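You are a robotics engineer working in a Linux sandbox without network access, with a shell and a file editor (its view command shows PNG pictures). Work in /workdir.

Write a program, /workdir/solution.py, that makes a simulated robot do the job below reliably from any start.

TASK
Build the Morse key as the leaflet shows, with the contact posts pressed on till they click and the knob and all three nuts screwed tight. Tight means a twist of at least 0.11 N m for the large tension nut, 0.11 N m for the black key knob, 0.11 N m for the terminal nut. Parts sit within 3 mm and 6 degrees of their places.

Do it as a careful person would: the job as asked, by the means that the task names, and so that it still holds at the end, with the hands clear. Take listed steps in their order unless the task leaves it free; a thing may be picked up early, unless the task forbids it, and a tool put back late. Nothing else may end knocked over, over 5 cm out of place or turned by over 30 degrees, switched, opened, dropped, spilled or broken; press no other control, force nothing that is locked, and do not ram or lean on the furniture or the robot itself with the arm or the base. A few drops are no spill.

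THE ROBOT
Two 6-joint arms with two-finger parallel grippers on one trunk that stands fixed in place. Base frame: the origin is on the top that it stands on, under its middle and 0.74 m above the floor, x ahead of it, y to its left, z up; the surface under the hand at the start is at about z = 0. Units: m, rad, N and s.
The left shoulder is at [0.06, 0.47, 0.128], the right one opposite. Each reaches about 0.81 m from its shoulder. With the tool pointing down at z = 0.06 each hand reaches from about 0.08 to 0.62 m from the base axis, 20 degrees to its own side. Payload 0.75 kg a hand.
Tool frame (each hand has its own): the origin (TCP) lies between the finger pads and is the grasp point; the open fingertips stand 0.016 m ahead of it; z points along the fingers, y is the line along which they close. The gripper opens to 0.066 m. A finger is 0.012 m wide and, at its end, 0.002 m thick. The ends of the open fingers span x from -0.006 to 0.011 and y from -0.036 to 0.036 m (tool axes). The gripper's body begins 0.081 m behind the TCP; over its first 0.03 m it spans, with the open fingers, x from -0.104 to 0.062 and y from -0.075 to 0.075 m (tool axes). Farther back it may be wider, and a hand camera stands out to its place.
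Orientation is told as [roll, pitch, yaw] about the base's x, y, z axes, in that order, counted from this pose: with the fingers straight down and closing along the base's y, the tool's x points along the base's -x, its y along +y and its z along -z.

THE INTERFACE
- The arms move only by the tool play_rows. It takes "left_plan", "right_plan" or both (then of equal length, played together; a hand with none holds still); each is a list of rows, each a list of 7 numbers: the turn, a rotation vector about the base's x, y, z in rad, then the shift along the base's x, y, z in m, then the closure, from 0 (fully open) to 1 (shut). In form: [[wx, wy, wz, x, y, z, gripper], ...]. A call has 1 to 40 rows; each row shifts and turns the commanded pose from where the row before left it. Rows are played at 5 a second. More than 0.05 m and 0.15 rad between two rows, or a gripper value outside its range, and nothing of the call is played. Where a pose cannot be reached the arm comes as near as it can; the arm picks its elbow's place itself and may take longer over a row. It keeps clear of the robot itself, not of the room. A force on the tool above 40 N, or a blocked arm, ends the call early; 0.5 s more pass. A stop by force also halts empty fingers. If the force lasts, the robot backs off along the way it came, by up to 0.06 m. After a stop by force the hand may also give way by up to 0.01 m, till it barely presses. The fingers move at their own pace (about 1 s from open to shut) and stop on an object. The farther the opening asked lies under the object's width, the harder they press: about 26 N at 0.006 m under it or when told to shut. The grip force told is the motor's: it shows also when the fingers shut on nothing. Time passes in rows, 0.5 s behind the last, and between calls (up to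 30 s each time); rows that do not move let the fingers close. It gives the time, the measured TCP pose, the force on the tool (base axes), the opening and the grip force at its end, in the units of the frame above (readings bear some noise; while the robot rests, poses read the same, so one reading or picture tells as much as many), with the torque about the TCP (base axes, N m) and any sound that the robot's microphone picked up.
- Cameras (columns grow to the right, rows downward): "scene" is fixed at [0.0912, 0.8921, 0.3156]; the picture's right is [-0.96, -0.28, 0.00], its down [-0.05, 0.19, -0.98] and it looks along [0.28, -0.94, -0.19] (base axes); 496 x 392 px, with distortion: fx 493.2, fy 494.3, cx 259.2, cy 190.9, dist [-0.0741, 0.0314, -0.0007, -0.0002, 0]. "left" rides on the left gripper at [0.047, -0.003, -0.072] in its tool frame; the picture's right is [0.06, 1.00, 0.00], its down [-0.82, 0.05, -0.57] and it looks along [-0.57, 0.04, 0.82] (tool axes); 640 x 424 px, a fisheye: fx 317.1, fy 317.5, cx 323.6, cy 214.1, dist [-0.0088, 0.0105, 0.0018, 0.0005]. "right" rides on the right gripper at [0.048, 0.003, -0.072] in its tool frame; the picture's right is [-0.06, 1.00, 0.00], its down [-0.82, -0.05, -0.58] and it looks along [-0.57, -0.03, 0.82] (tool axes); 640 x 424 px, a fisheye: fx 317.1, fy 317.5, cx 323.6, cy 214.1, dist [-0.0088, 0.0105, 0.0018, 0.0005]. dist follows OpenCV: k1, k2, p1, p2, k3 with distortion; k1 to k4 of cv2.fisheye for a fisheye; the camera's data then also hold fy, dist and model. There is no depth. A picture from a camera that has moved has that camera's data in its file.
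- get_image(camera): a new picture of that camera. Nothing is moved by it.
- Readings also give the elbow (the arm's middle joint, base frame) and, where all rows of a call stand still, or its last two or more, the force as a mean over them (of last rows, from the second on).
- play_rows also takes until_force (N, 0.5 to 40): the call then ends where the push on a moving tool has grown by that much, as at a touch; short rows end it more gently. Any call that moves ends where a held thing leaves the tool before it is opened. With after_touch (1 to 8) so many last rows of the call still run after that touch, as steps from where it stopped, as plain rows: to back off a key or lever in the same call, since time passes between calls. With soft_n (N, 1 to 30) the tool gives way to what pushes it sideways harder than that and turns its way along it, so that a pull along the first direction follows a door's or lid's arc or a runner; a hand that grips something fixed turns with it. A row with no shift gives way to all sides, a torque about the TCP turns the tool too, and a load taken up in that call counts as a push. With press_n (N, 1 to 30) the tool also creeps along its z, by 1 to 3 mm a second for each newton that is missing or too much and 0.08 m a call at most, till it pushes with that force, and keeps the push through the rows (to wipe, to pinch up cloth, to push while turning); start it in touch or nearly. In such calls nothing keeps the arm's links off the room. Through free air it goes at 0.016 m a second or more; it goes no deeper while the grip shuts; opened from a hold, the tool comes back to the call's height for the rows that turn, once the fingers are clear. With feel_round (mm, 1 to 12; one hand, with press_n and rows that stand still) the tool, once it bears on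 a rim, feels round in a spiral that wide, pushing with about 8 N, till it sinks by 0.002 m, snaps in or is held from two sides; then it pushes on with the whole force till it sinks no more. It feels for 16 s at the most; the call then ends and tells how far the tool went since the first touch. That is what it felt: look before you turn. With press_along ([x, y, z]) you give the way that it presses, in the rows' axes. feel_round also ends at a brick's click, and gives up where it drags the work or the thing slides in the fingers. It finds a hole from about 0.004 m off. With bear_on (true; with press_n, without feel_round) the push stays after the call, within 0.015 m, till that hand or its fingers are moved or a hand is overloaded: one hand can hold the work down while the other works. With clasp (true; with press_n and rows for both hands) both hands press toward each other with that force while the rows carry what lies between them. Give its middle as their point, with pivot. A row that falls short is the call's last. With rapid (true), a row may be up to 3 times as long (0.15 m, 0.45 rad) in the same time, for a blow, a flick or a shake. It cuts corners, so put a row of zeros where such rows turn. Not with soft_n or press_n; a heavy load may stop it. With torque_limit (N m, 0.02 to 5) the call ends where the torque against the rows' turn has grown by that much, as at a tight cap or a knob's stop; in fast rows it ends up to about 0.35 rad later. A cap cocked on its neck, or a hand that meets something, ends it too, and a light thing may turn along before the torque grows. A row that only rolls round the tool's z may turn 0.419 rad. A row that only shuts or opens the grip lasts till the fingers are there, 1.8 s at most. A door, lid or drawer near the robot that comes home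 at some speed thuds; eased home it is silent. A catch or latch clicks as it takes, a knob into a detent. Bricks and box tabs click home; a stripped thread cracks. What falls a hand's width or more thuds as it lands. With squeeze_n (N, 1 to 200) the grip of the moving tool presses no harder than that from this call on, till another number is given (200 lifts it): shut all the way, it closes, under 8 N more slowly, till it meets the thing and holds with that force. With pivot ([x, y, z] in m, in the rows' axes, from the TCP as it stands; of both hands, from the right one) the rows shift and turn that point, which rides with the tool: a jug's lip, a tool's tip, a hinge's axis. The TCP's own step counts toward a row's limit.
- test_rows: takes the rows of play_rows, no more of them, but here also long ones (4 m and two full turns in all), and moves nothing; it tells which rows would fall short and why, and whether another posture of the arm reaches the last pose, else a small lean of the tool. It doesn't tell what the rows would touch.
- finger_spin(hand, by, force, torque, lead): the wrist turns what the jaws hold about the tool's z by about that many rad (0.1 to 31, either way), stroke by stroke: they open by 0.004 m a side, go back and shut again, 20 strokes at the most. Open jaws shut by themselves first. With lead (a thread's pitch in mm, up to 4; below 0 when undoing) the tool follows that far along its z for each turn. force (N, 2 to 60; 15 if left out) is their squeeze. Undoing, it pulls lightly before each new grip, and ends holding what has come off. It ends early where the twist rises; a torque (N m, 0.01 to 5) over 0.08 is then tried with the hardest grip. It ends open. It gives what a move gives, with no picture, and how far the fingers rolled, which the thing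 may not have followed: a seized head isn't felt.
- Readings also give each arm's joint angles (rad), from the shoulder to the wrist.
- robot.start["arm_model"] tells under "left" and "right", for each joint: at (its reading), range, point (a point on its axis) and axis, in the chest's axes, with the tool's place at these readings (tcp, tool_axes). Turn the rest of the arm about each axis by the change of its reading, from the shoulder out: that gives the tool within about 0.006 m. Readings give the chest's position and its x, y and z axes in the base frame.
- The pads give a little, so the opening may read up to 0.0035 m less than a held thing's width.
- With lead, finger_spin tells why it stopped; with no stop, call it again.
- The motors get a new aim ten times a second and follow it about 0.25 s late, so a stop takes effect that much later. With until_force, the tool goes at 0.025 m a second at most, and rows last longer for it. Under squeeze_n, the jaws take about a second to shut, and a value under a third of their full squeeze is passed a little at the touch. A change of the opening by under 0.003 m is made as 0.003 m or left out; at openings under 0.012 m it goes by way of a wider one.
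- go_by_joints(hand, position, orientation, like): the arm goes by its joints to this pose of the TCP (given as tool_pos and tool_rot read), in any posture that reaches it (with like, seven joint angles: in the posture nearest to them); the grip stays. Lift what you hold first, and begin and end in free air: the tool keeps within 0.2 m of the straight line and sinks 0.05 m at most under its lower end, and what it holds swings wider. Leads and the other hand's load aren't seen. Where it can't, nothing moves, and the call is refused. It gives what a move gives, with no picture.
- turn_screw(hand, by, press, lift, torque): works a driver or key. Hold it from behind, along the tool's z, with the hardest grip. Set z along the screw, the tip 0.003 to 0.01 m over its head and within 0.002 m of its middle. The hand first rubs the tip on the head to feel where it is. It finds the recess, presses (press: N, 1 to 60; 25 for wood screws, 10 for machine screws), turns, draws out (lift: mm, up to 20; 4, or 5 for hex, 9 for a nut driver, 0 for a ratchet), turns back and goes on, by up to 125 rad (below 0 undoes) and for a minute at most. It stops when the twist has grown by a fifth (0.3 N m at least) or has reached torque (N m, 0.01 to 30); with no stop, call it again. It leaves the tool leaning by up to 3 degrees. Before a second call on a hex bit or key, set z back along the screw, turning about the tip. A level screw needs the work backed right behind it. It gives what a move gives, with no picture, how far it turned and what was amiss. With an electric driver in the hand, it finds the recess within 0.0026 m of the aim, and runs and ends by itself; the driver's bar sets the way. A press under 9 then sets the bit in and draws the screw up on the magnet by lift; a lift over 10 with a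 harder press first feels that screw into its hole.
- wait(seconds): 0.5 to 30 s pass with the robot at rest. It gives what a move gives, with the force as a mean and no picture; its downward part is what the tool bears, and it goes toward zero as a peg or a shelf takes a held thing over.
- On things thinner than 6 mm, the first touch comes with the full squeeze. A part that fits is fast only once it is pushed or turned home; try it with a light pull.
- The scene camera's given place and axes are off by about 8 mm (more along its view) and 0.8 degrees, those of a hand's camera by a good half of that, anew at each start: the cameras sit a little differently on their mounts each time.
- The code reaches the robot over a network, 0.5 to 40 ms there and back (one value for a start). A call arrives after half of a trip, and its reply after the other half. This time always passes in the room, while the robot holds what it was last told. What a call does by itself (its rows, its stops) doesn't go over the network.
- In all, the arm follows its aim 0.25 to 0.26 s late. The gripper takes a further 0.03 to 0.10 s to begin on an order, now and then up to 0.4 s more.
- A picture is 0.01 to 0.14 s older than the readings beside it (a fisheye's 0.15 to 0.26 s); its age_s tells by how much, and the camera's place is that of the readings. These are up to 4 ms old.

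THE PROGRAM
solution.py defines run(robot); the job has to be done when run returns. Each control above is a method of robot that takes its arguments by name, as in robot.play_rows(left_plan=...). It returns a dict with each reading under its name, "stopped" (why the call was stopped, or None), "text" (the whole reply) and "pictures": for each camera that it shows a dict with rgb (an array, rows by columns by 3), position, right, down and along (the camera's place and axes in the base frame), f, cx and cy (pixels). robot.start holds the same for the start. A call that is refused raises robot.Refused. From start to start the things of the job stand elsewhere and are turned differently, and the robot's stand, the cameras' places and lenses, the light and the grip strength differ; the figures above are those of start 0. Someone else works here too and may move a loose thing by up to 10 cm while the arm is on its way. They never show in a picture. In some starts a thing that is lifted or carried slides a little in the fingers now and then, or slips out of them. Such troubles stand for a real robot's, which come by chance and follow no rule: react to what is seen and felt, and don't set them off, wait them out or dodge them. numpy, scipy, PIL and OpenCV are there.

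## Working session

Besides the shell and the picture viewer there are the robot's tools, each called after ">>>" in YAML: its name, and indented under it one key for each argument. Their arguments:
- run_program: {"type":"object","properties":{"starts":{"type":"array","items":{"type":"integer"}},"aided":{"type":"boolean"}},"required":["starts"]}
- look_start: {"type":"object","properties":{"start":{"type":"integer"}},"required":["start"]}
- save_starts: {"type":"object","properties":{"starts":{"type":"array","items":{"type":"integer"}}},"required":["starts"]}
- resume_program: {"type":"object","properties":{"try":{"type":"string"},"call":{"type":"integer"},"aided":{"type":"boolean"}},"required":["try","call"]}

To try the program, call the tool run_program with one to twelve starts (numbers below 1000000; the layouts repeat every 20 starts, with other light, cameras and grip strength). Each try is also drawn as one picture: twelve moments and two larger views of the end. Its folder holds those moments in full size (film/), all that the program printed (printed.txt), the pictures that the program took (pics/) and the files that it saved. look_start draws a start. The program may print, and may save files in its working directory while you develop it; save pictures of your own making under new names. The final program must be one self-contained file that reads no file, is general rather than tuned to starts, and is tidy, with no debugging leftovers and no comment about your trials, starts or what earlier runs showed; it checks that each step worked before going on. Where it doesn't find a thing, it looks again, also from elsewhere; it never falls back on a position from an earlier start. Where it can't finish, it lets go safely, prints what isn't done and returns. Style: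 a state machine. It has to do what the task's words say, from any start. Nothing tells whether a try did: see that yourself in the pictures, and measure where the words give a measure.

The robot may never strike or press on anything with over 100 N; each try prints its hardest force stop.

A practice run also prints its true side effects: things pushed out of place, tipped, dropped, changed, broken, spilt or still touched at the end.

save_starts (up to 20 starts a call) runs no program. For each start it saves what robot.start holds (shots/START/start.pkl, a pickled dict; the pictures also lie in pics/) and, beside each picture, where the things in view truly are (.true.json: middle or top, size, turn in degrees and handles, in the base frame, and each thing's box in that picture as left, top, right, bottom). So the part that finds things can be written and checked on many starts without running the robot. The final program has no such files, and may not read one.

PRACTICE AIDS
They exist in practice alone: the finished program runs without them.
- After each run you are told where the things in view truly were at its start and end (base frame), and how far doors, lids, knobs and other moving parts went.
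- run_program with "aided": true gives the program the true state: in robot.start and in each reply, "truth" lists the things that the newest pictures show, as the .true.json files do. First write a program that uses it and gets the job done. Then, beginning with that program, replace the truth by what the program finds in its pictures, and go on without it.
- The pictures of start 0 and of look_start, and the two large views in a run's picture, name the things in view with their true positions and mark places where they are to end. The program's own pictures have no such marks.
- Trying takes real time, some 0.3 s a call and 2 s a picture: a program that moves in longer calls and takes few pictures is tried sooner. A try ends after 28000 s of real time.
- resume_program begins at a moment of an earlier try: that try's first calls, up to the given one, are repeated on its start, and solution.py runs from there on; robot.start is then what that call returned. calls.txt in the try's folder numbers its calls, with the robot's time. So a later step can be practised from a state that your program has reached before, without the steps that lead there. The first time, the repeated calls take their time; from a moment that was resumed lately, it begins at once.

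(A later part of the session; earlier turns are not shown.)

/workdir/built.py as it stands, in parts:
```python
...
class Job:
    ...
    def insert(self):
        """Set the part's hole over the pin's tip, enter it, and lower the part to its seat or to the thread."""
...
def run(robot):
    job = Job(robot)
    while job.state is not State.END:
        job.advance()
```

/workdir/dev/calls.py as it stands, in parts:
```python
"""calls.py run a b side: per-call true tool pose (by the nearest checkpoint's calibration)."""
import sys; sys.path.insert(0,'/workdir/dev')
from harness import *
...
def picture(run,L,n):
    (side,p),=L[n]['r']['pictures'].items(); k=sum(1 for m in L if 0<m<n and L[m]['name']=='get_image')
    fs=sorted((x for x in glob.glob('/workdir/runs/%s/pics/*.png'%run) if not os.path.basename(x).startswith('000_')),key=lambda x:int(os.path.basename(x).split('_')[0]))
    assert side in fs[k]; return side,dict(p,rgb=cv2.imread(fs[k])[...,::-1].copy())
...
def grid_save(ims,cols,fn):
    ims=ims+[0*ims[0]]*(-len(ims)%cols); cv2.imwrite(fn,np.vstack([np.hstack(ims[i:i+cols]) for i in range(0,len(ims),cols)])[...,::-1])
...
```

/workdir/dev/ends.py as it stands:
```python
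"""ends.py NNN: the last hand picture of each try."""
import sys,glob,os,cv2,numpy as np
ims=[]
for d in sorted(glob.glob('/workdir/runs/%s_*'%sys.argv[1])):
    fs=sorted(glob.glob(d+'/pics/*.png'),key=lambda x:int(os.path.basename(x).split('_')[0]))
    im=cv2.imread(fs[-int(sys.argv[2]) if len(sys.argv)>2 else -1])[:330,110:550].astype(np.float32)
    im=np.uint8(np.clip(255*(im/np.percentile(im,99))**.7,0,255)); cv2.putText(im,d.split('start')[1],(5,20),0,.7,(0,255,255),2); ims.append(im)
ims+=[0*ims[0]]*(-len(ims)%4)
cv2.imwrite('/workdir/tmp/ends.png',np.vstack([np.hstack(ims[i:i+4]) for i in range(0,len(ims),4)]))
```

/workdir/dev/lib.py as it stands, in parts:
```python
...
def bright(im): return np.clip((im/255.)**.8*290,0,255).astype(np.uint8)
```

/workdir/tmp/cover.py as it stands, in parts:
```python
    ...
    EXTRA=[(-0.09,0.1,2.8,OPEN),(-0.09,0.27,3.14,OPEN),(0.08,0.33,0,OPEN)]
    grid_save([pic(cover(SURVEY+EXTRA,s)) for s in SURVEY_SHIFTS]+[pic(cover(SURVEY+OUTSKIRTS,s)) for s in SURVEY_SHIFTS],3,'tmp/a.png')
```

>>> run_program:
  starts: [192,193,194,195,196,197,198,199,180,181,183,189]

```text
start 192: the program ran to its end; ended at 1532 s after 1101 calls; force stops 0; side effects: none; picture: runs/045_start192/film.png
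truly, at the start (base frame, m): brass bearing cradle middle [0.494, 0.026, 0.027], turned -177.0 degrees; coil spring middle [0.335, 0.413, 0.006], turned -6.0 degrees; brass key lever middle [0.362, -0.095, 0.03], turned -90.0 degrees; white bush middle [0.321, 0.286, 0.014], turned 126.0 degrees; brown finger plate middle [0.43, -0.16, 0.02], turned -90.0 degrees; green collar middle [0.422, 0.392, 0.007], turned 139.0 degrees; red collar middle [0.271, -0.064, 0.015], turned -4.0 degrees; contact post middle [0.407, 0.192, 0.017], turned 0.0 degrees; contact post middle [0.446, 0.155, 0.017], turned -43.0 degrees; large tension nut middle [0.502, -0.166, 0.017], turned -90.0 degrees; black key knob middle [0.534, -0.237, 0.014], turned 7.0 degrees; terminal nut middle [0.286, 0.276, 0.017], turned -160.0 degrees; terminal nut middle [0.232, 0.269, 0.017], turned 165.0 degrees; morse key base middle [0.37, 0.08, 0.043], turned -90.0 degrees; beige job board middle [0.37, 0.08, 0.012], turned -90.0 degrees; morse key leaflet middle [0.635, 0.08, 0.133], turned -90.0 degrees
truly, at the end (base frame, m): brass bearing cradle middle [0.382, 0.087, 0.045], turned -88.0 degrees; coil spring middle [0.353, 0.087, 0.038], turned -152.0 degrees; brass key lever middle [0.36, 0.086, 0.06], turned -89.0 degrees; white bush middle [0.354, 0.086, 0.062], turned 103.0 degrees; brown finger plate middle [0.299, 0.084, 0.06], turned -101.0 degrees; red collar middle [0.427, 0.051, 0.035], turned 18.0 degrees; contact post middle [0.418, 0.088, 0.038], turned -139.0 degrees; contact post middle [0.326, 0.086, 0.038], turned -114.0 degrees; large tension nut middle [0.354, 0.087, 0.072], turned 115.0 degrees; black key knob middle [0.298, 0.084, 0.077], turned -158.0 degrees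; terminal nut middle [0.427, 0.05, 0.046], turned 170.0 degrees; terminal nut middle [0.425, 0.126, 0.046], turned 133.0 degrees; duster middle [0.352, 0.551, 0.018], its own corners [[0.282, 0.526, 0.001], [0.23, 0.578, 0.007], [0.5, 0.557, 0.001], [0.378, 0.436, 0.001]], 28% lying open; morse key base middle [0.368, 0.087, 0.043], turned -89.0 degrees; beige job board middle [0.37, 0.08, 0.012], turned -90.0 degrees
Setback: the coil spring slid in the fingers.
The terminal nut is tight: 0.17 N m after 6.1 turns.
The terminal nut is tight: 0.17 N m after 6.2 turns.
Setback: the large tension nut was not found.
The large tension nut is tight: 0.20 N m after 6.1 turns.
The black key knob is tight: 0.23 N m after 6.1 turns.
The Morse key is built.

start 193: the program ran to its end; ended at 1406 s after 1059 calls; force stops 0; side effects: none; picture: runs/045_start193/film.png
truly, at the start (base frame, m): brass bearing cradle middle [0.372, 0.209, 0.027], turned -11.0 degrees; coil spring middle [0.293, -0.055, 0.02], turned -20.0 degrees; brass key lever middle [0.285, -0.104, 0.022], turned 87.0 degrees; white bush middle [0.315, 0.278, 0.014], turned 141.0 degrees; brown finger plate middle [0.38, -0.21, 0.02], turned -90.0 degrees; green collar middle [0.205, 0.194, 0.015], turned 173.0 degrees; red collar middle [0.17, -0.072, 0.005], turned 35.0 degrees; contact post middle [0.368, -0.045, 0.017], turned -56.0 degrees; contact post middle [0.472, 0.176, 0.01], turned -4.0 degrees; large tension nut middle [0.283, -0.23, 0.017], turned 85.0 degrees; black key knob middle [0.445, -0.231, 0.024], turned 156.0 degrees; terminal nut middle [0.191, 0.054, 0.017], turned 176.0 degrees; terminal nut middle [0.218, 0.095, 0.017], turned 69.0 degrees; morse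 key base middle [0.32, 0.03, 0.043], turned -90.0 degrees; beige job board middle [0.32, 0.03, 0.012], turned -90.0 degrees; morse key leaflet middle [0.592, 0.05, 0.133], turned -90.0 degrees
truly, at the end (base frame, m): brass bearing cradle middle [0.33, 0.029, 0.045], turned 91.0 degrees; coil spring middle [0.303, 0.028, 0.038], turned -38.0 degrees; brass key lever middle [0.308, 0.028, 0.06], turned -89.0 degrees; white bush middle [0.302, 0.028, 0.062], turned 124.0 degrees; brown finger plate middle [0.246, 0.028, 0.06], turned -132.0 degrees; green collar middle [0.374, 0.066, 0.035], turned -166.0 degrees; red collar middle [0.375, -0.009, 0.035], turned 94.0 degrees; contact post middle [0.274, 0.028, 0.038], turned 66.0 degrees; contact post middle [0.366, 0.029, 0.038], turned -170.0 degrees; large tension nut middle [0.302, 0.028, 0.072], turned 24.0 degrees; black key knob middle [0.246, 0.027, 0.076], turned 160.0 degrees; terminal nut middle [0.373, 0.067, 0.046], turned 164.0 degrees; terminal nut middle [0.374, -0.009, 0.046], turned 15.0 degrees; duster middle [0.302, 0.501, 0.018], its own corners [[0.232, 0.476, 0.001], [0.18, 0.528, 0.007], [0.45, 0.506, 0.001], [0.328, 0.386, 0.001]], 28% lying open; morse key base middle [0.316, 0.028, 0.043], turned -89.0 degrees; beige job board middle [0.32, 0.03, 0.012], turned -90.0 degrees
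The terminal nut is tight: 0.18 N m after 6.2 turns.
The terminal nut is tight: 0.17 N m after 6.2 turns.
The large tension nut is tight: 0.24 N m after 6.2 turns.
Setback: the black key knob was not found.
The black key knob is tight: 0.29 N m after 6.1 turns.
The Morse key is built.

start 194: the program ran to its end; ended at 1488 s after 1107 calls; force stops 2, the hardest at 40 N; side effects: none; picture: runs/045_start194/film.png
truly, at the start (base frame, m): brass bearing cradle middle [0.476, 0.12, 0.027], turned 89.0 degrees; coil spring middle [0.462, 0.222, 0.02], turned 37.0 degrees; brass key lever middle [0.443, -0.305, 0.022], turned 127.0 degrees; white bush middle [0.33, 0.112, 0.014], turned 167.0 degrees; brown finger plate middle [0.43, -0.26, 0.02], turned -90.0 degrees; green collar middle [0.292, 0.125, 0.015], turned -19.0 degrees; red collar middle [0.284, -0.149, 0.015], turned -2.0 degrees; contact post middle [0.447, -0.112, 0.017], turned -133.0 degrees; contact post middle [0.505, 0.036, 0.017], turned -90.0 degrees; large tension nut middle [0.222, -0.044, 0.01], turned -52.0 degrees; black key knob middle [0.382, -0.162, 0.024], turned -158.0 degrees; terminal nut middle [0.321, 0.258, 0.017], turned -14.0 degrees; terminal nut middle [0.262, 0.028, 0.017], turned -107.0 degrees; morse key base middle [0.37, -0.02, 0.043], turned -90.0 degrees; beige job board middle [0.37, -0.02, 0.012], turned -90.0 degrees; morse key leaflet middle [0.642, 0.005, 0.133], turned -91.0 degrees
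truly, at the end (base frame, m): brass bearing cradle middle [0.382, -0.027, 0.045], turned 88.0 degrees; coil spring middle [0.354, -0.024, 0.038], turned 45.0 degrees; brass key lever middle [0.36, -0.026, 0.06], turned -92.0 degrees; white bush middle [0.354, -0.026, 0.062], turned 161.0 degrees; brown finger plate middle [0.298, -0.024, 0.06], turned -123.0 degrees; contact post middle [0.326, -0.024, 0.038], turned -83.0 degrees; large tension nut middle [0.354, -0.025, 0.072], turned -57.0 degrees; black key knob middle [0.298, -0.024, 0.076], turned 172.0 degrees; duster middle [0.352, 0.451, 0.018], its own corners [[0.282, 0.426, 0.001], [0.23, 0.478, 0.007], [0.5, 0.456, 0.001], [0.378, 0.336, 0.001]], 28% lying open; morse key base middle [0.368, -0.026, 0.043], turned -93.0 degrees
Setback: the contact post did not click.
Setback: the contact post was not found.
Setback: the contact post was not where it had been seen.
Setback: the contact post did not click.
The terminal nut is tight: 0.16 N m after 6.2 turns.
Setback: the terminal nut jammed.
The terminal nut is tight: 0.20 N m after 6.2 turns.
The large tension nut is tight: 0.21 N m after 6.1 turns.
The black key knob is tight: 0.31 N m after 6.2 turns.
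The Morse key is built.

start 195: the program ran to its end; ended at 1316 s after 959 calls; force stops 0; side effects: none; picture: runs/045_start195/film.png
truly, at the start (base frame, m): brass bearing cradle middle [0.367, 0.133, 0.027], turned 29.0 degrees; coil spring middle [0.204, 0.075, 0.02], turned -48.0 degrees; brass key lever middle [0.312, -0.245, 0.03], turned -90.0 degrees; white bush middle [0.257, 0.209, 0.014], turned 107.0 degrees; brown finger plate middle [0.38, -0.31, 0.02], turned -90.0 degrees; green collar middle [0.309, 0.191, 0.015], turned 50.0 degrees; red collar middle [0.207, -0.214, 0.015], turned 59.0 degrees; contact post middle [0.436, -0.154, 0.017], turned 126.0 degrees; contact post middle [0.452, -0.068, 0.017], turned 159.0 degrees; large tension nut middle [0.267, -0.186, 0.017], turned 33.0 degrees; black key knob middle [0.44, -0.344, 0.024], turned 23.0 degrees; terminal nut middle [0.209, 0.156, 0.017], turned -118.0 degrees; terminal nut middle [0.377, 0.256, 0.007], turned -68.0 degrees; morse key base middle [0.32, -0.07, 0.043], turned -90.0 degrees; beige job board middle [0.32, -0.07, 0.012], turned -90.0 degrees; duster middle [0.302, 0.401, 0.018], its own corners [[0.232, 0.376, 0.001], [0.18, 0.428, 0.007], [0.45, 0.406, 0.001], [0.328, 0.286, 0.001]], 28% lying open
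truly, at the end (base frame, m): brass bearing cradle middle [0.332, -0.076, 0.045], turned -92.0 degrees; coil spring middle [0.303, -0.075, 0.038], turned -101.0 degrees; brass key lever middle [0.31, -0.075, 0.06], turned -93.0 degrees; white bush middle [0.303, -0.075, 0.062], turned -11.0 degrees; brown finger plate middle [0.248, -0.072, 0.06], turned -139.0 degrees; green collar middle [0.378, -0.041, 0.035], turned 173.0 degrees; red collar middle [0.374, -0.116, 0.035], turned 47.0 degrees; contact post middle [0.368, -0.078, 0.038], turned 112.0 degrees; contact post middle [0.276, -0.073, 0.038], turned -108.0 degrees; large tension nut middle [0.304, -0.075, 0.072], turned -22.0 degrees; black key knob middle [0.248, -0.072, 0.076], turned 13.0 degrees; terminal nut middle [0.374, -0.116, 0.046], turned -36.0 degrees; terminal nut middle [0.378, -0.04, 0.046], turned 147.0 degrees; duster middle [0.302, 0.401, 0.018], its own corners [[0.232, 0.376, 0.001], [0.18, 0.428, 0.007], [0.45, 0.406, 0.001], [0.328, 0.286, 0.001]], 28% lying open; morse key base middle [0.318, -0.075, 0.043], turned -93.0 degrees; beige job board middle [0.319, -0.07, 0.012], turned -90.0 degrees
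Setback: the brass bearing cradle slid in the fingers.
The terminal nut is tight: 0.18 N m after 6.1 turns.
Setback: the terminal nut slid in the fingers.
The terminal nut is tight: 0.20 N m after 6.1 turns.
The large tension nut is tight: 0.25 N m after 6.1 turns.
The black key knob is tight: 0.28 N m after 6.2 turns.
The Morse key is built.

start 196: the program ran to its end; ended at 1260 s after 936 calls; force stops 0; side effects: none; picture: runs/045_start196/film.png
truly, at the start (base frame, m): brass bearing cradle middle [0.452, -0.155, 0.027], turned -88.0 degrees; coil spring middle [0.31, -0.219, 0.02], turned 166.0 degrees; brass key lever middle [0.271, -0.35, 0.022], turned 161.0 degrees; white bush middle [0.407, 0.211, 0.014], turned -114.0 degrees; brown finger plate middle [0.38, -0.31, 0.02], turned -90.0 degrees; green collar middle [0.223, 0.07, 0.015], turned 34.0 degrees; red collar middle [0.158, -0.264, 0.005], turned -177.0 degrees; contact post middle [0.443, -0.09, 0.017], turned 115.0 degrees; contact post middle [0.444, -0.252, 0.017], turned -178.0 degrees; large tension nut middle [0.317, 0.036, 0.017], turned 34.0 degrees; black key knob middle [0.447, -0.299, 0.024], turned 65.0 degrees; terminal nut middle [0.254, 0.189, 0.017], turned -26.0 degrees; terminal nut middle [0.259, 0.074, 0.017], turned -134.0 degrees; morse key base middle [0.32, -0.07, 0.043], turned -90.0 degrees; beige job board middle [0.32, -0.07, 0.012], turned -90.0 degrees; morse key leaflet middle [0.592, -0.168, 0.133], turned -89.0 degrees
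truly, at the end (base frame, m): brass bearing cradle middle [0.331, -0.076, 0.045], turned 90.0 degrees; coil spring middle [0.302, -0.077, 0.038], turned 136.0 degrees; brass key lever middle [0.309, -0.077, 0.06], turned -90.0 degrees; white bush middle [0.303, -0.077, 0.062], turned 86.0 degrees; brown finger plate middle [0.247, -0.078, 0.06], turned -123.0 degrees; green collar middle [0.374, -0.039, 0.035], turned 21.0 degrees; red collar middle [0.375, -0.114, 0.035], turned 161.0 degrees; contact post middle [0.274, -0.077, 0.038], turned 143.0 degrees; contact post middle [0.366, -0.077, 0.038], turned -32.0 degrees; large tension nut middle [0.302, -0.077, 0.072], turned -37.0 degrees; black key knob middle [0.247, -0.077, 0.076], turned 47.0 degrees; terminal nut middle [0.374, -0.115, 0.046], turned -75.0 degrees; terminal nut middle [0.375, -0.039, 0.046], turned -177.0 degrees; duster middle [0.302, 0.401, 0.018], its own corners [[0.232, 0.376, 0.001], [0.18, 0.428, 0.007], [0.45, 0.407, 0.001], [0.328, 0.286, 0.001]], 28% lying open; morse key base middle [0.316, -0.077, 0.043], turned -90.0 degrees; beige job board middle [0.32, -0.07, 0.012], turned -90.0 degrees
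The terminal nut is tight: 0.26 N m after 6.2 turns.
The terminal nut is tight: 0.18 N m after 6.1 turns.
The large tension nut is tight: 0.35 N m after 6.2 turns.
The black key knob is tight: 0.33 N m after 6.1 turns.
The Morse key is built.

start 197: the program ran to its end; ended at 1304 s after 993 calls; force stops 0; side effects: none; picture: runs/045_start197/film.png
truly, at the start (base frame, m): brass bearing cradle middle [0.409, 0.148, 0.027], turned 100.0 degrees; coil spring middle [0.29, 0.179, 0.02], turned 131.0 degrees; brass key lever middle [0.312, -0.195, 0.03], turned -90.0 degrees; white bush middle [0.192, 0.216, 0.014], turned -102.0 degrees; brown finger plate middle [0.38, -0.26, 0.02], turned -90.0 degrees; green collar middle [0.33, 0.187, 0.015], turned 19.0 degrees; red collar middle [0.224, -0.285, 0.015], turned 66.0 degrees; contact post middle [0.422, -0.089, 0.017], turned -15.0 degrees; contact post middle [0.453, 0.028, 0.017], turned -99.0 degrees; large tension nut middle [0.312, -0.246, 0.017], turned 102.0 degrees; black key knob middle [0.171, -0.065, 0.014], turned 168.0 degrees; terminal nut middle [0.252, 0.211, 0.017], turned -150.0 degrees; terminal nut middle [0.447, 0.222, 0.017], turned 176.0 degrees; morse key base middle [0.32, -0.02, 0.043], turned -90.0 degrees; beige job board middle [0.32, -0.02, 0.012], turned -90.0 degrees; morse key leaflet middle [0.592, -0.046, 0.133], turned -90.0 degrees
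truly, at the end (base frame, m): brass bearing cradle middle [0.328, -0.019, 0.045], turned 91.0 degrees; coil spring middle [0.3, -0.019, 0.038], turned 159.0 degrees; brass key lever middle [0.306, -0.019, 0.06], turned -90.0 degrees; white bush middle [0.301, -0.019, 0.062], turned -53.0 degrees; brown finger plate middle [0.245, -0.018, 0.06], turned -121.0 degrees; green collar middle [0.373, 0.019, 0.035], turned 16.0 degrees; red collar middle [0.372, -0.056, 0.035], turned 70.0 degrees; contact post middle [0.272, -0.019, 0.038], turned 90.0 degrees; contact post middle [0.364, -0.019, 0.038], turned 127.0 degrees; large tension nut middle [0.3, -0.019, 0.072], turned 45.0 degrees; black key knob middle [0.244, -0.018, 0.076], turned 107.0 degrees; terminal nut middle [0.372, -0.057, 0.046], turned 135.0 degrees; terminal nut middle [0.372, 0.019, 0.046], turned 122.0 degrees; duster middle [0.302, 0.451, 0.018], its own corners [[0.232, 0.426, 0.001], [0.18, 0.478, 0.007], [0.45, 0.457, 0.001], [0.328, 0.336, 0.001]], 28% lying open; morse key base middle [0.314, -0.019, 0.043], turned -90.0 degrees; beige job board middle [0.32, -0.02, 0.012], turned -90.0 degrees
The terminal nut is tight: 0.22 N m after 6.2 turns.
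The terminal nut is tight: 0.16 N m after 6.2 turns.
The large tension nut is tight: 0.21 N m after 6.2 turns.
The black key knob is tight: 0.34 N m after 6.2 turns.
The Morse key is built.

start 198: the program ran to its end; ended at 1604 s after 1103 calls; force stops 0; side effects: none; picture: runs/045_start198/film.png
truly, at the start (base frame, m): brass bearing cradle middle [0.356, -0.213, 0.027], turned 9.0 degrees; coil spring middle [0.16, -0.012, 0.006], turned 90.0 degrees; brass key lever middle [0.275, -0.264, 0.026], turned 88.0 degrees; white bush middle [0.365, 0.124, 0.014], turned -126.0 degrees; brown finger plate middle [0.38, -0.36, 0.02], turned -90.0 degrees; green collar middle [0.318, 0.104, 0.015], turned 85.0 degrees; red collar middle [0.183, -0.182, 0.015], turned 14.0 degrees; contact post middle [0.45, 0.031, 0.017], turned 130.0 degrees; contact post middle [0.442, -0.021, 0.017], turned -153.0 degrees; large tension nut middle [0.395, -0.413, 0.017], turned 74.0 degrees; black key knob middle [0.312, -0.321, 0.024], turned -93.0 degrees; terminal nut middle [0.156, 0.107, 0.007], turned 11.0 degrees; terminal nut middle [0.187, -0.063, 0.017], turned -27.0 degrees; morse key base middle [0.32, -0.12, 0.043], turned -90.0 degrees; beige job board middle [0.32, -0.12, 0.012], turned -90.0 degrees; morse key leaflet middle [0.582, -0.115, 0.133], turned -90.0 degrees
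truly, at the end (base frame, m): brass bearing cradle middle [0.331, -0.13, 0.045], turned -92.0 degrees; coil spring middle [0.302, -0.13, 0.038], turned 129.0 degrees; brass key lever middle [0.309, -0.129, 0.06], turned -93.0 degrees; white bush middle [0.303, -0.129, 0.062], turned -143.0 degrees; brown finger plate middle [0.248, -0.125, 0.06], turned -114.0 degrees; green collar middle [0.377, -0.094, 0.035], turned -58.0 degrees; contact post middle [0.275, -0.128, 0.038], turned 149.0 degrees; contact post middle [0.367, -0.131, 0.038], turned 158.0 degrees; large tension nut middle [0.303, -0.129, 0.072], turned 59.0 degrees; black key knob middle [0.247, -0.125, 0.077], turned -100.0 degrees; terminal nut middle [0.377, -0.094, 0.046], turned -36.0 degrees; terminal nut middle [0.374, -0.17, 0.046], turned -73.0 degrees; duster middle [0.302, 0.351, 0.018], its own corners [[0.232, 0.326, 0.001], [0.18, 0.378, 0.007], [0.45, 0.356, 0.001], [0.328, 0.236, 0.001]], 28% lying open; morse key base middle [0.317, -0.13, 0.043], turned -92.0 degrees; beige job board middle [0.32, -0.12, 0.012], turned -90.0 degrees; morse key leaflet middle [0.582, -0.115, 0.133], turned -90.0 degrees
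Setback: the coil spring was not where it had been seen.
Setback: the coil spring was not seen on its pin.
Setback: the coil spring was not where it had been seen.
Setback: the coil spring was not where it had been seen.
The terminal nut is tight: 0.20 N m after 6.1 turns.
The terminal nut is tight: 0.18 N m after 6.1 turns.
The large tension nut is tight: 0.17 N m after 6.2 turns.
The black key knob is tight: 0.31 N m after 6.1 turns.
The Morse key is built.

start 199: the program ran to its end; ended at 1432 s after 1049 calls; force stops 0; side effects: none; picture: runs/045_start199/film.png
truly, at the start (base frame, m): brass bearing cradle middle [0.42, 0.206, 0.027], turned -108.0 degrees; coil spring middle [0.209, 0.074, 0.02], turned 115.0 degrees; brass key lever middle [0.286, -0.101, 0.022], turned -46.0 degrees; white bush middle [0.196, 0.244, 0.014], turned 82.0 degrees; brown finger plate middle [0.38, -0.21, 0.02], turned -90.0 degrees; green collar middle [0.233, 0.293, 0.015], turned -118.0 degrees; red collar middle [0.248, -0.284, 0.007], turned -19.0 degrees; contact post middle [0.381, -0.044, 0.017], turned 112.0 degrees; contact post middle [0.339, 0.114, 0.017], turned 177.0 degrees; large tension nut middle [0.212, -0.006, 0.017], turned 10.0 degrees; black key knob middle [0.435, -0.252, 0.024], turned 179.0 degrees; terminal nut middle [0.304, 0.168, 0.017], turned 148.0 degrees; terminal nut middle [0.319, 0.266, 0.017], turned 92.0 degrees; morse key base middle [0.32, 0.03, 0.043], turned -90.0 degrees; beige job board middle [0.32, 0.03, 0.012], turned -90.0 degrees; morse key leaflet middle [0.58, 0.032, 0.133], turned -88.0 degrees
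truly, at the end (base frame, m): brass bearing cradle middle [0.33, 0.027, 0.045], turned -92.0 degrees; coil spring middle [0.302, 0.028, 0.038], turned 98.0 degrees; brass key lever middle [0.308, 0.027, 0.06], turned -93.0 degrees; white bush middle [0.302, 0.028, 0.062], turned 81.0 degrees; brown finger plate middle [0.246, 0.031, 0.06], turned -132.0 degrees; green collar middle [0.376, 0.063, 0.035], turned -131.0 degrees; red collar middle [0.373, -0.012, 0.035], turned 105.0 degrees; contact post middle [0.274, 0.029, 0.038], turned -114.0 degrees; contact post middle [0.366, 0.025, 0.038], turned 57.0 degrees; large tension nut middle [0.302, 0.028, 0.072], turned 46.0 degrees; black key knob middle [0.246, 0.03, 0.076], turned 169.0 degrees; terminal nut middle [0.376, 0.063, 0.046], turned 126.0 degrees; terminal nut middle [0.372, -0.013, 0.046], turned 174.0 degrees; duster middle [0.302, 0.501, 0.018], its own corners [[0.232, 0.476, 0.001], [0.18, 0.528, 0.007], [0.45, 0.506, 0.001], [0.328, 0.386, 0.001]], 28% lying open; morse key base middle [0.316, 0.027, 0.043], turned -92.0 degrees; beige job board middle [0.32, 0.03, 0.012], turned -90.0 degrees
Setback: the coil spring was not found.
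The terminal nut is tight: 0.20 N m after 6.7 turns.
The terminal nut is tight: 0.19 N m after 6.2 turns.
The large tension nut is tight: 0.22 N m after 6.2 turns.
The black key knob is tight: 0.29 N m after 6.1 turns.
The Morse key is built.

start 180: the program ran to its end; ended at 1268 s after 927 calls; force stops 0; side effects: none; picture: runs/045_start180/film.png
truly, at the start (base frame, m): brass bearing cradle middle [0.495, 0.172, 0.027], turned -175.0 degrees; coil spring middle [0.444, 0.303, 0.02], turned -106.0 degrees; brass key lever middle [0.475, -0.275, 0.021], turned -14.0 degrees; white bush middle [0.288, 0.225, 0.014], turned -96.0 degrees; brown finger plate middle [0.43, -0.21, 0.02], turned -90.0 degrees; green collar middle [0.325, 0.31, 0.015], turned 23.0 degrees; red collar middle [0.254, -0.087, 0.015], turned -18.0 degrees; contact post middle [0.407, 0.203, 0.017], turned -119.0 degrees; contact post middle [0.533, -0.01, 0.007], turned -57.0 degrees; large tension nut middle [0.342, 0.116, 0.017], turned -87.0 degrees; black key knob middle [0.346, -0.111, 0.024], turned 8.0 degrees; terminal nut middle [0.254, 0.148, 0.017], turned 58.0 degrees; terminal nut middle [0.286, 0.304, 0.017], turned 135.0 degrees; morse key base middle [0.37, 0.03, 0.043], turned -90.0 degrees; beige job board middle [0.37, 0.03, 0.012], turned -90.0 degrees; duster middle [0.352, 0.501, 0.018], its own corners [[0.282, 0.476, 0.001], [0.23, 0.528, 0.007], [0.5, 0.507, 0.001], [0.378, 0.386, 0.001]], 28% lying open
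truly, at the end (base frame, m): brass bearing cradle middle [0.383, 0.039, 0.045], turned -88.0 degrees; coil spring middle [0.355, 0.039, 0.038], turned -97.0 degrees; brass key lever middle [0.361, 0.038, 0.06], turned -89.0 degrees; white bush middle [0.354, 0.039, 0.062], turned -103.0 degrees; brown finger plate middle [0.3, 0.038, 0.06], turned -129.0 degrees; green collar middle [0.426, 0.078, 0.035], turned 95.0 degrees; red collar middle [0.427, 0.002, 0.035], turned -22.0 degrees; contact post middle [0.327, 0.037, 0.038], turned -81.0 degrees; contact post middle [0.419, 0.04, 0.038], turned 29.0 degrees; large tension nut middle [0.355, 0.038, 0.072], turned -166.0 degrees; black key knob middle [0.299, 0.038, 0.077], turned -43.0 degrees; terminal nut middle [0.426, 0.078, 0.046], turned 44.0 degrees; terminal nut middle [0.428, 0.002, 0.046], turned 135.0 degrees; duster middle [0.352, 0.501, 0.018], its own corners [[0.282, 0.476, 0.001], [0.23, 0.528, 0.007], [0.5, 0.507, 0.001], [0.378, 0.386, 0.001]], 28% lying open; morse key base middle [0.369, 0.039, 0.043], turned -89.0 degrees; beige job board middle [0.37, 0.031, 0.012], turned -90.0 degrees
The terminal nut is tight: 0.19 N m after 6.1 turns.
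The terminal nut is tight: 0.20 N m after 6.1 turns.
The large tension nut is tight: 0.23 N m after 6.2 turns.
The black key knob is tight: 0.32 N m after 6.2 turns.
The Morse key is built.

start 181: the program ran to its end; ended at 1334 s after 998 calls; force stops 0; side effects: none; picture: runs/045_start181/film.png
truly, at the start (base frame, m): brass bearing cradle middle [0.438, 0.136, 0.027], turned 74.0 degrees; coil spring middle [0.297, -0.236, 0.02], turned 11.0 degrees; brass key lever middle [0.388, -0.361, 0.022], turned -32.0 degrees; white bush middle [0.165, -0.109, 0.007], turned 104.0 degrees; brown finger plate middle [0.38, -0.31, 0.02], turned -90.0 degrees; green collar middle [0.398, 0.213, 0.015], turned -169.0 degrees; red collar middle [0.199, -0.28, 0.015], turned -31.0 degrees; contact post middle [0.433, -0.002, 0.017], turned -95.0 degrees; contact post middle [0.472, 0.018, 0.007], turned -135.0 degrees; large tension nut middle [0.292, -0.185, 0.017], turned 28.0 degrees; black key knob middle [0.29, -0.31, 0.024], turned -90.0 degrees; terminal nut middle [0.193, -0.031, 0.017], turned -147.0 degrees; terminal nut middle [0.217, 0.188, 0.017], turned 117.0 degrees; morse key base middle [0.32, -0.07, 0.043], turned -90.0 degrees; beige job board middle [0.32, -0.07, 0.012], turned -90.0 degrees; morse key leaflet middle [0.589, -0.074, 0.133], turned -90.0 degrees
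truly, at the end (base frame, m): brass bearing cradle middle [0.329, -0.08, 0.045], turned -94.0 degrees; coil spring middle [0.3, -0.078, 0.038], turned 3.0 degrees; brass key lever middle [0.307, -0.078, 0.06], turned -95.0 degrees; white bush middle [0.301, -0.078, 0.062], turned 99.0 degrees; brown finger plate middle [0.245, -0.072, 0.06], turned -123.0 degrees; green collar middle [0.376, -0.045, 0.035], turned -72.0 degrees; red collar middle [0.37, -0.121, 0.035], turned -40.0 degrees; contact post middle [0.273, -0.076, 0.038], turned -113.0 degrees; contact post middle [0.365, -0.083, 0.038], turned 161.0 degrees; large tension nut middle [0.301, -0.078, 0.072], turned -43.0 degrees; black key knob middle [0.245, -0.073, 0.076], turned -99.0 degrees; terminal nut middle [0.37, -0.121, 0.046], turned 144.0 degrees; terminal nut middle [0.376, -0.045, 0.046], turned 110.0 degrees; duster middle [0.302, 0.401, 0.018], its own corners [[0.232, 0.376, 0.001], [0.18, 0.428, 0.007], [0.45, 0.406, 0.001], [0.328, 0.286, 0.001]], 28% lying open; morse key base middle [0.315, -0.079, 0.043], turned -94.0 degrees; beige job board middle [0.319, -0.07, 0.012], turned -90.0 degrees
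Setback: the contact post slid in the fingers.
The terminal nut is tight: 0.22 N m after 6.2 turns.
The terminal nut is tight: 0.23 N m after 6.0 turns.
Setback: the white bush slid in the fingers.
The large tension nut is tight: 0.28 N m after 6.2 turns.
The black key knob is tight: 0.29 N m after 6.1 turns.
The Morse key is built.

start 183: the program ran to its end; ended at 1275 s after 965 calls; force stops 0; side effects: none; picture: runs/045_start183/film.png
truly, at the start (base frame, m): coil spring middle [0.344, -0.171, 0.02], turned 153.0 degrees; brass key lever middle [0.362, -0.245, 0.03], turned -90.0 degrees; white bush middle [0.465, 0.181, 0.014], turned -20.0 degrees; brown finger plate middle [0.43, -0.31, 0.02], turned -90.0 degrees; green collar middle [0.47, 0.241, 0.007], turned 1.0 degrees; red collar middle [0.269, -0.235, 0.015], turned -69.0 degrees; contact post middle [0.489, -0.189, 0.017], turned -121.0 degrees; large tension nut middle [0.38, -0.175, 0.017], turned -90.0 degrees; black key knob middle [0.34, -0.31, 0.024], turned -90.0 degrees; terminal nut middle [0.301, 0.073, 0.017], turned -54.0 degrees; terminal nut middle [0.236, -0.015, 0.017], turned 100.0 degrees; morse key base middle [0.37, -0.07, 0.043], turned -90.0 degrees; beige job board middle [0.37, -0.07, 0.012], turned -90.0 degrees; duster middle [0.352, 0.401, 0.018], its own corners [[0.282, 0.376, 0.001], [0.23, 0.428, 0.007], [0.5, 0.406, 0.001], [0.378, 0.286, 0.001]], 28% lying open; morse key leaflet middle [0.638, -0.04, 0.133], turned -91.0 degrees
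truly, at the end (base frame, m): brass bearing cradle middle [0.382, -0.079, 0.045], turned -91.0 degrees; coil spring middle [0.353, -0.079, 0.038], turned 131.0 degrees; brass key lever middle [0.36, -0.078, 0.06], turned -91.0 degrees; white bush middle [0.354, -0.078, 0.062], turned -173.0 degrees; brown finger plate middle [0.298, -0.077, 0.06], turned -108.0 degrees; green collar middle [0.427, -0.043, 0.035], turned 59.0 degrees; red collar middle [0.425, -0.118, 0.035], turned -51.0 degrees; contact post middle [0.326, -0.078, 0.038], turned -97.0 degrees; contact post middle [0.418, -0.08, 0.038], turned -51.0 degrees; large tension nut middle [0.354, -0.078, 0.072], turned -161.0 degrees; black key knob middle [0.298, -0.077, 0.076], turned -110.0 degrees; terminal nut middle [0.425, -0.118, 0.046], turned -117.0 degrees; terminal nut middle [0.427, -0.042, 0.046], turned 39.0 degrees; duster middle [0.352, 0.401, 0.018], its own corners [[0.282, 0.376, 0.001], [0.23, 0.428, 0.007], [0.5, 0.406, 0.001], [0.378, 0.286, 0.001]], 28% lying open; morse key base middle [0.368, -0.079, 0.043], turned -92.0 degrees; beige job board middle [0.37, -0.07, 0.012], turned -90.0 degrees
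The terminal nut is tight: 0.23 N m after 6.2 turns.
The terminal nut is tight: 0.18 N m after 6.2 turns.
The large tension nut is tight: 0.26 N m after 6.2 turns.
The black key knob is tight: 0.38 N m after 6.2 turns.
The Morse key is built.

start 189: the program ran to its end; ended at 1462 s after 1059 calls; force stops 0; side effects: none; picture: runs/045_start189/film.png
truly, at the start (base frame, m): brass bearing cradle middle [0.433, 0.095, 0.027], turned 84.0 degrees; coil spring middle [0.352, 0.012, 0.02], turned 6.0 degrees; brass key lever middle [0.366, -0.249, 0.022], turned 110.0 degrees; white bush middle [0.445, 0.197, 0.004], turned -160.0 degrees; brown finger plate middle [0.43, -0.36, 0.02], turned -90.0 degrees; green collar middle [0.238, 0.104, 0.015], turned -153.0 degrees; red collar middle [0.247, -0.269, 0.015], turned -64.0 degrees; contact post middle [0.5, -0.194, 0.017], turned 162.0 degrees; contact post middle [0.497, -0.012, 0.017], turned -86.0 degrees; large tension nut middle [0.244, -0.126, 0.017], turned 74.0 degrees; black key knob middle [0.448, -0.411, 0.024], turned 115.0 degrees; terminal nut middle [0.491, 0.128, 0.017], turned -140.0 degrees; terminal nut middle [0.237, -0.017, 0.017], turned 73.0 degrees; morse key base middle [0.37, -0.12, 0.043], turned -90.0 degrees; beige job board middle [0.37, -0.12, 0.012], turned -90.0 degrees; duster middle [0.352, 0.351, 0.018], its own corners [[0.282, 0.326, 0.001], [0.23, 0.378, 0.007], [0.5, 0.357, 0.001], [0.378, 0.236, 0.001]], 28% lying open
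truly, at the end (base frame, m): brass bearing cradle middle [0.38, -0.124, 0.045], turned -90.0 degrees; coil spring middle [0.351, -0.124, 0.038], turned -49.0 degrees; brass key lever middle [0.359, -0.124, 0.06], turned -90.0 degrees; white bush middle [0.353, -0.124, 0.062], turned -174.0 degrees; brown finger plate middle [0.297, -0.124, 0.06], turned -136.0 degrees; green collar middle [0.424, -0.086, 0.035], turned 180.0 degrees; red collar middle [0.424, -0.162, 0.035], turned -77.0 degrees; contact post middle [0.416, -0.124, 0.038], turned 148.0 degrees; contact post middle [0.324, -0.124, 0.038], turned 71.0 degrees; large tension nut middle [0.352, -0.124, 0.072], turned 55.0 degrees; black key knob middle [0.297, -0.123, 0.077], turned 121.0 degrees; terminal nut middle [0.424, -0.162, 0.046], turned 162.0 degrees; terminal nut middle [0.424, -0.086, 0.046], turned 6.0 degrees; duster middle [0.352, 0.351, 0.018], its own corners [[0.282, 0.326, 0.001], [0.23, 0.378, 0.007], [0.5, 0.357, 0.001], [0.378, 0.236, 0.001]], 28% lying open; morse key base middle [0.366, -0.124, 0.043], turned -90.0 degrees; beige job board middle [0.369, -0.12, 0.012], turned -90.0 degrees
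Setback: the contact post was not where it had been seen.
Setback: the contact post was not found.
Setback: the green collar was not where it had been seen.
The terminal nut is tight: 0.23 N m after 6.2 turns.
The terminal nut is tight: 0.19 N m after 6.2 turns.
The large tension nut is tight: 0.21 N m after 6.2 turns.
The black key knob is tight: 0.19 N m after 6.1 turns.
The Morse key is built.
```

```bash
cd /workdir; python dev/ends.py 045; ls runs/045_start194/film; grep -n "stopped\|force" runs/045_start194/calls.txt | head; head -3 runs/045_start194/calls.txt; ls runs/045_start194/pics | wc -l
```

```text
00_0s.png
01_36s.png
02_110s.png
03_159s.png
04_231s.png
05_362s.png
06_502s.png
07_690s.png
08_949s.png
09_1109s.png
10_1297s.png
11_1488s.png
1 2.0 s play_rows
2 3.7 s play_rows
3 3.8 s get_image
358
```

View /workdir/tmp/ends.png

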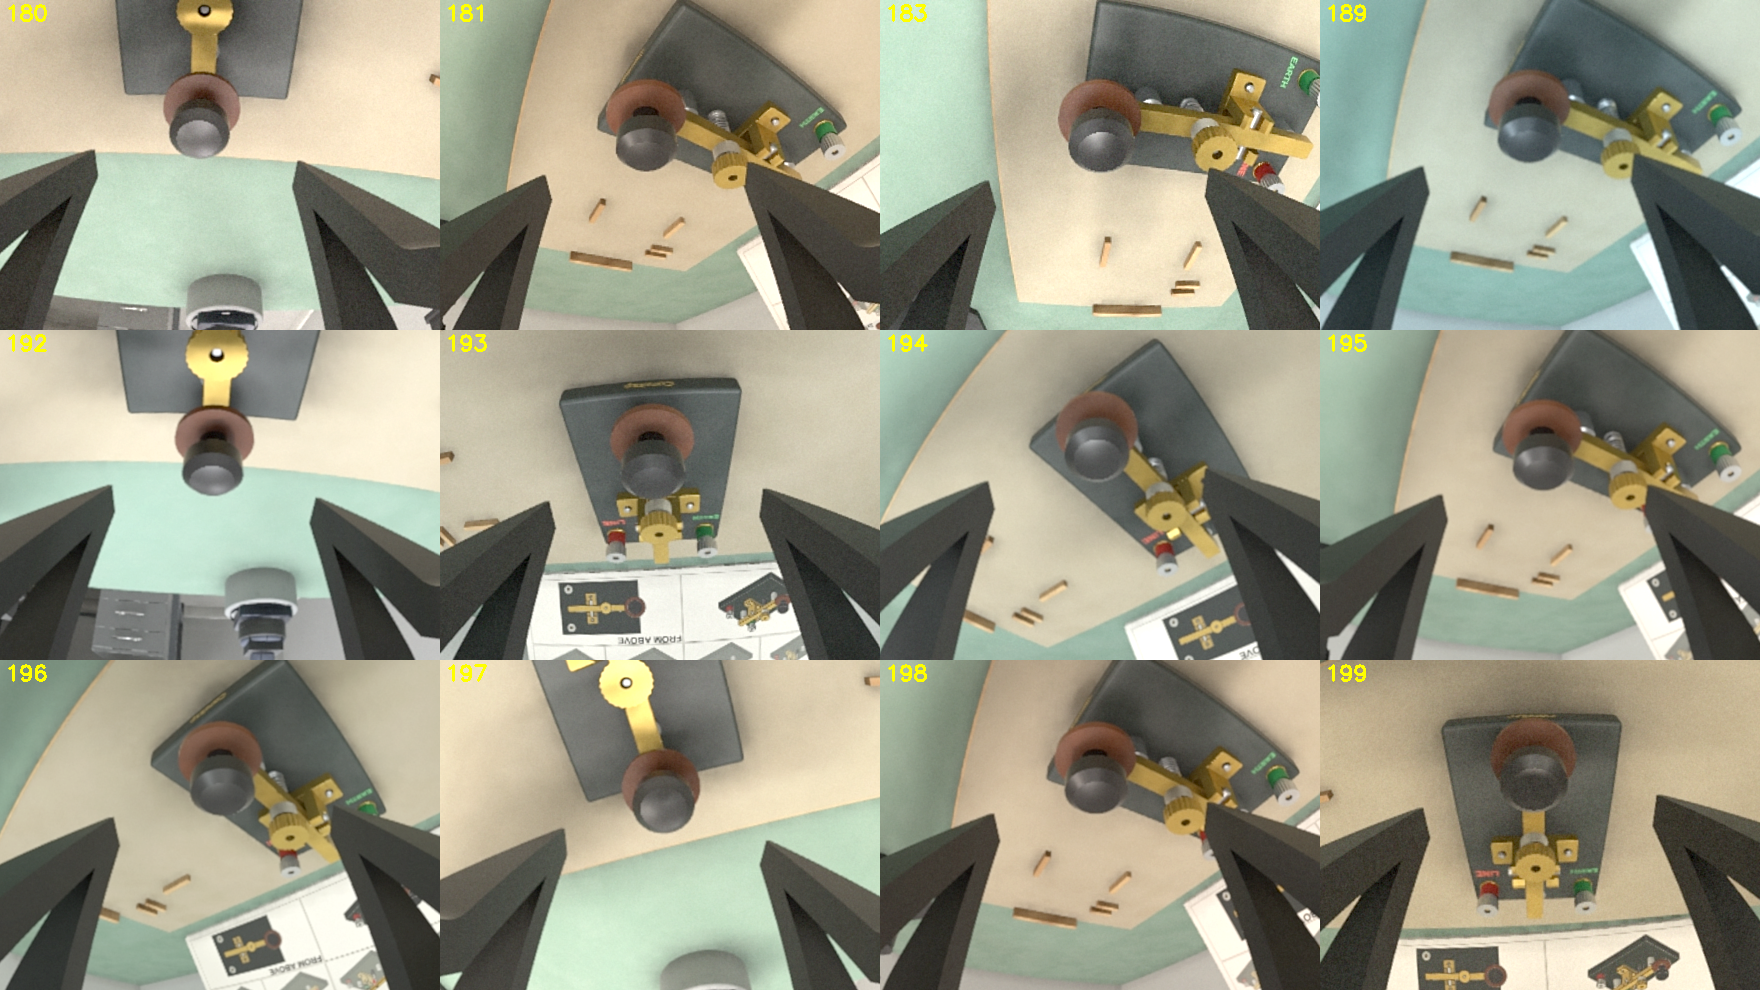

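View /workdir/runs/045_start194/film.png

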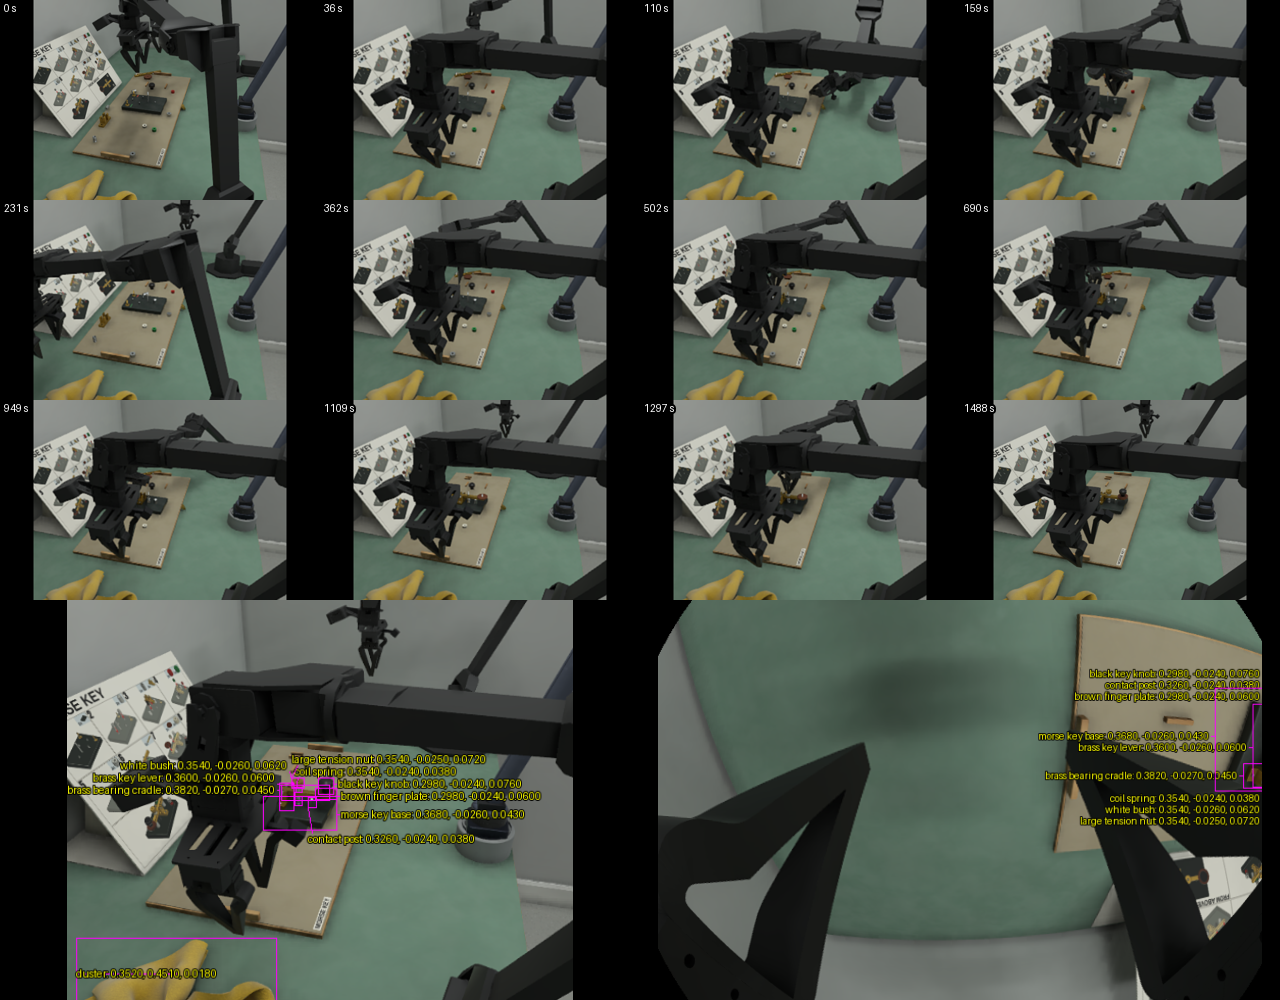

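```bash
cd /workdir; python - <<'E'
import sys; sys.path.insert(0,'/workdir/dev')
from calls import *
def best(run,count,lo):
    fs=sorted(glob.glob('runs/%s/pics/*.png'%run),key=lambda x:int(os.path.basename(x).split('_')[0])); fs=fs[int(lo*len(fs)):]
    sc=[]
    for fn in fs:
        im=cv2.imread(fn)[...,::-1].astype(float)+6
        red=(im[...,0]/im[...,1]>1.9)&(im[...,0]>70); green=(im[...,1]/im[...,0]>2.0)&(im[...,1]>50)
        sc.append((min(red.sum(),2*green.sum()),fn))
    sc.sort(reverse=True); out=[]
    for s,fn in sc:
        n=int(os.path.basename(fn).split('_')[0])
        if all(abs(n-m)>25 for m,_ in out): out.append((n,fn))
        if len(out)==count: break
    ims=[]
    for n,fn in sorted(out):
        im=bright(cv2.imread(fn)[...,::-1].copy()); im=np.ascontiguousarray(im); cv2.putText(im,'%s #%d'%(run[-3:],n),(5,20),0,0.7,(255,255,0),2); ims.append(im)
    return ims
grid_save(best('045_start194',4,0.62)+best('045_start192',1,0.7)+best('045_start198',1,0.7),3,'tmp/a.png')
E
```

```text
(no output)
```

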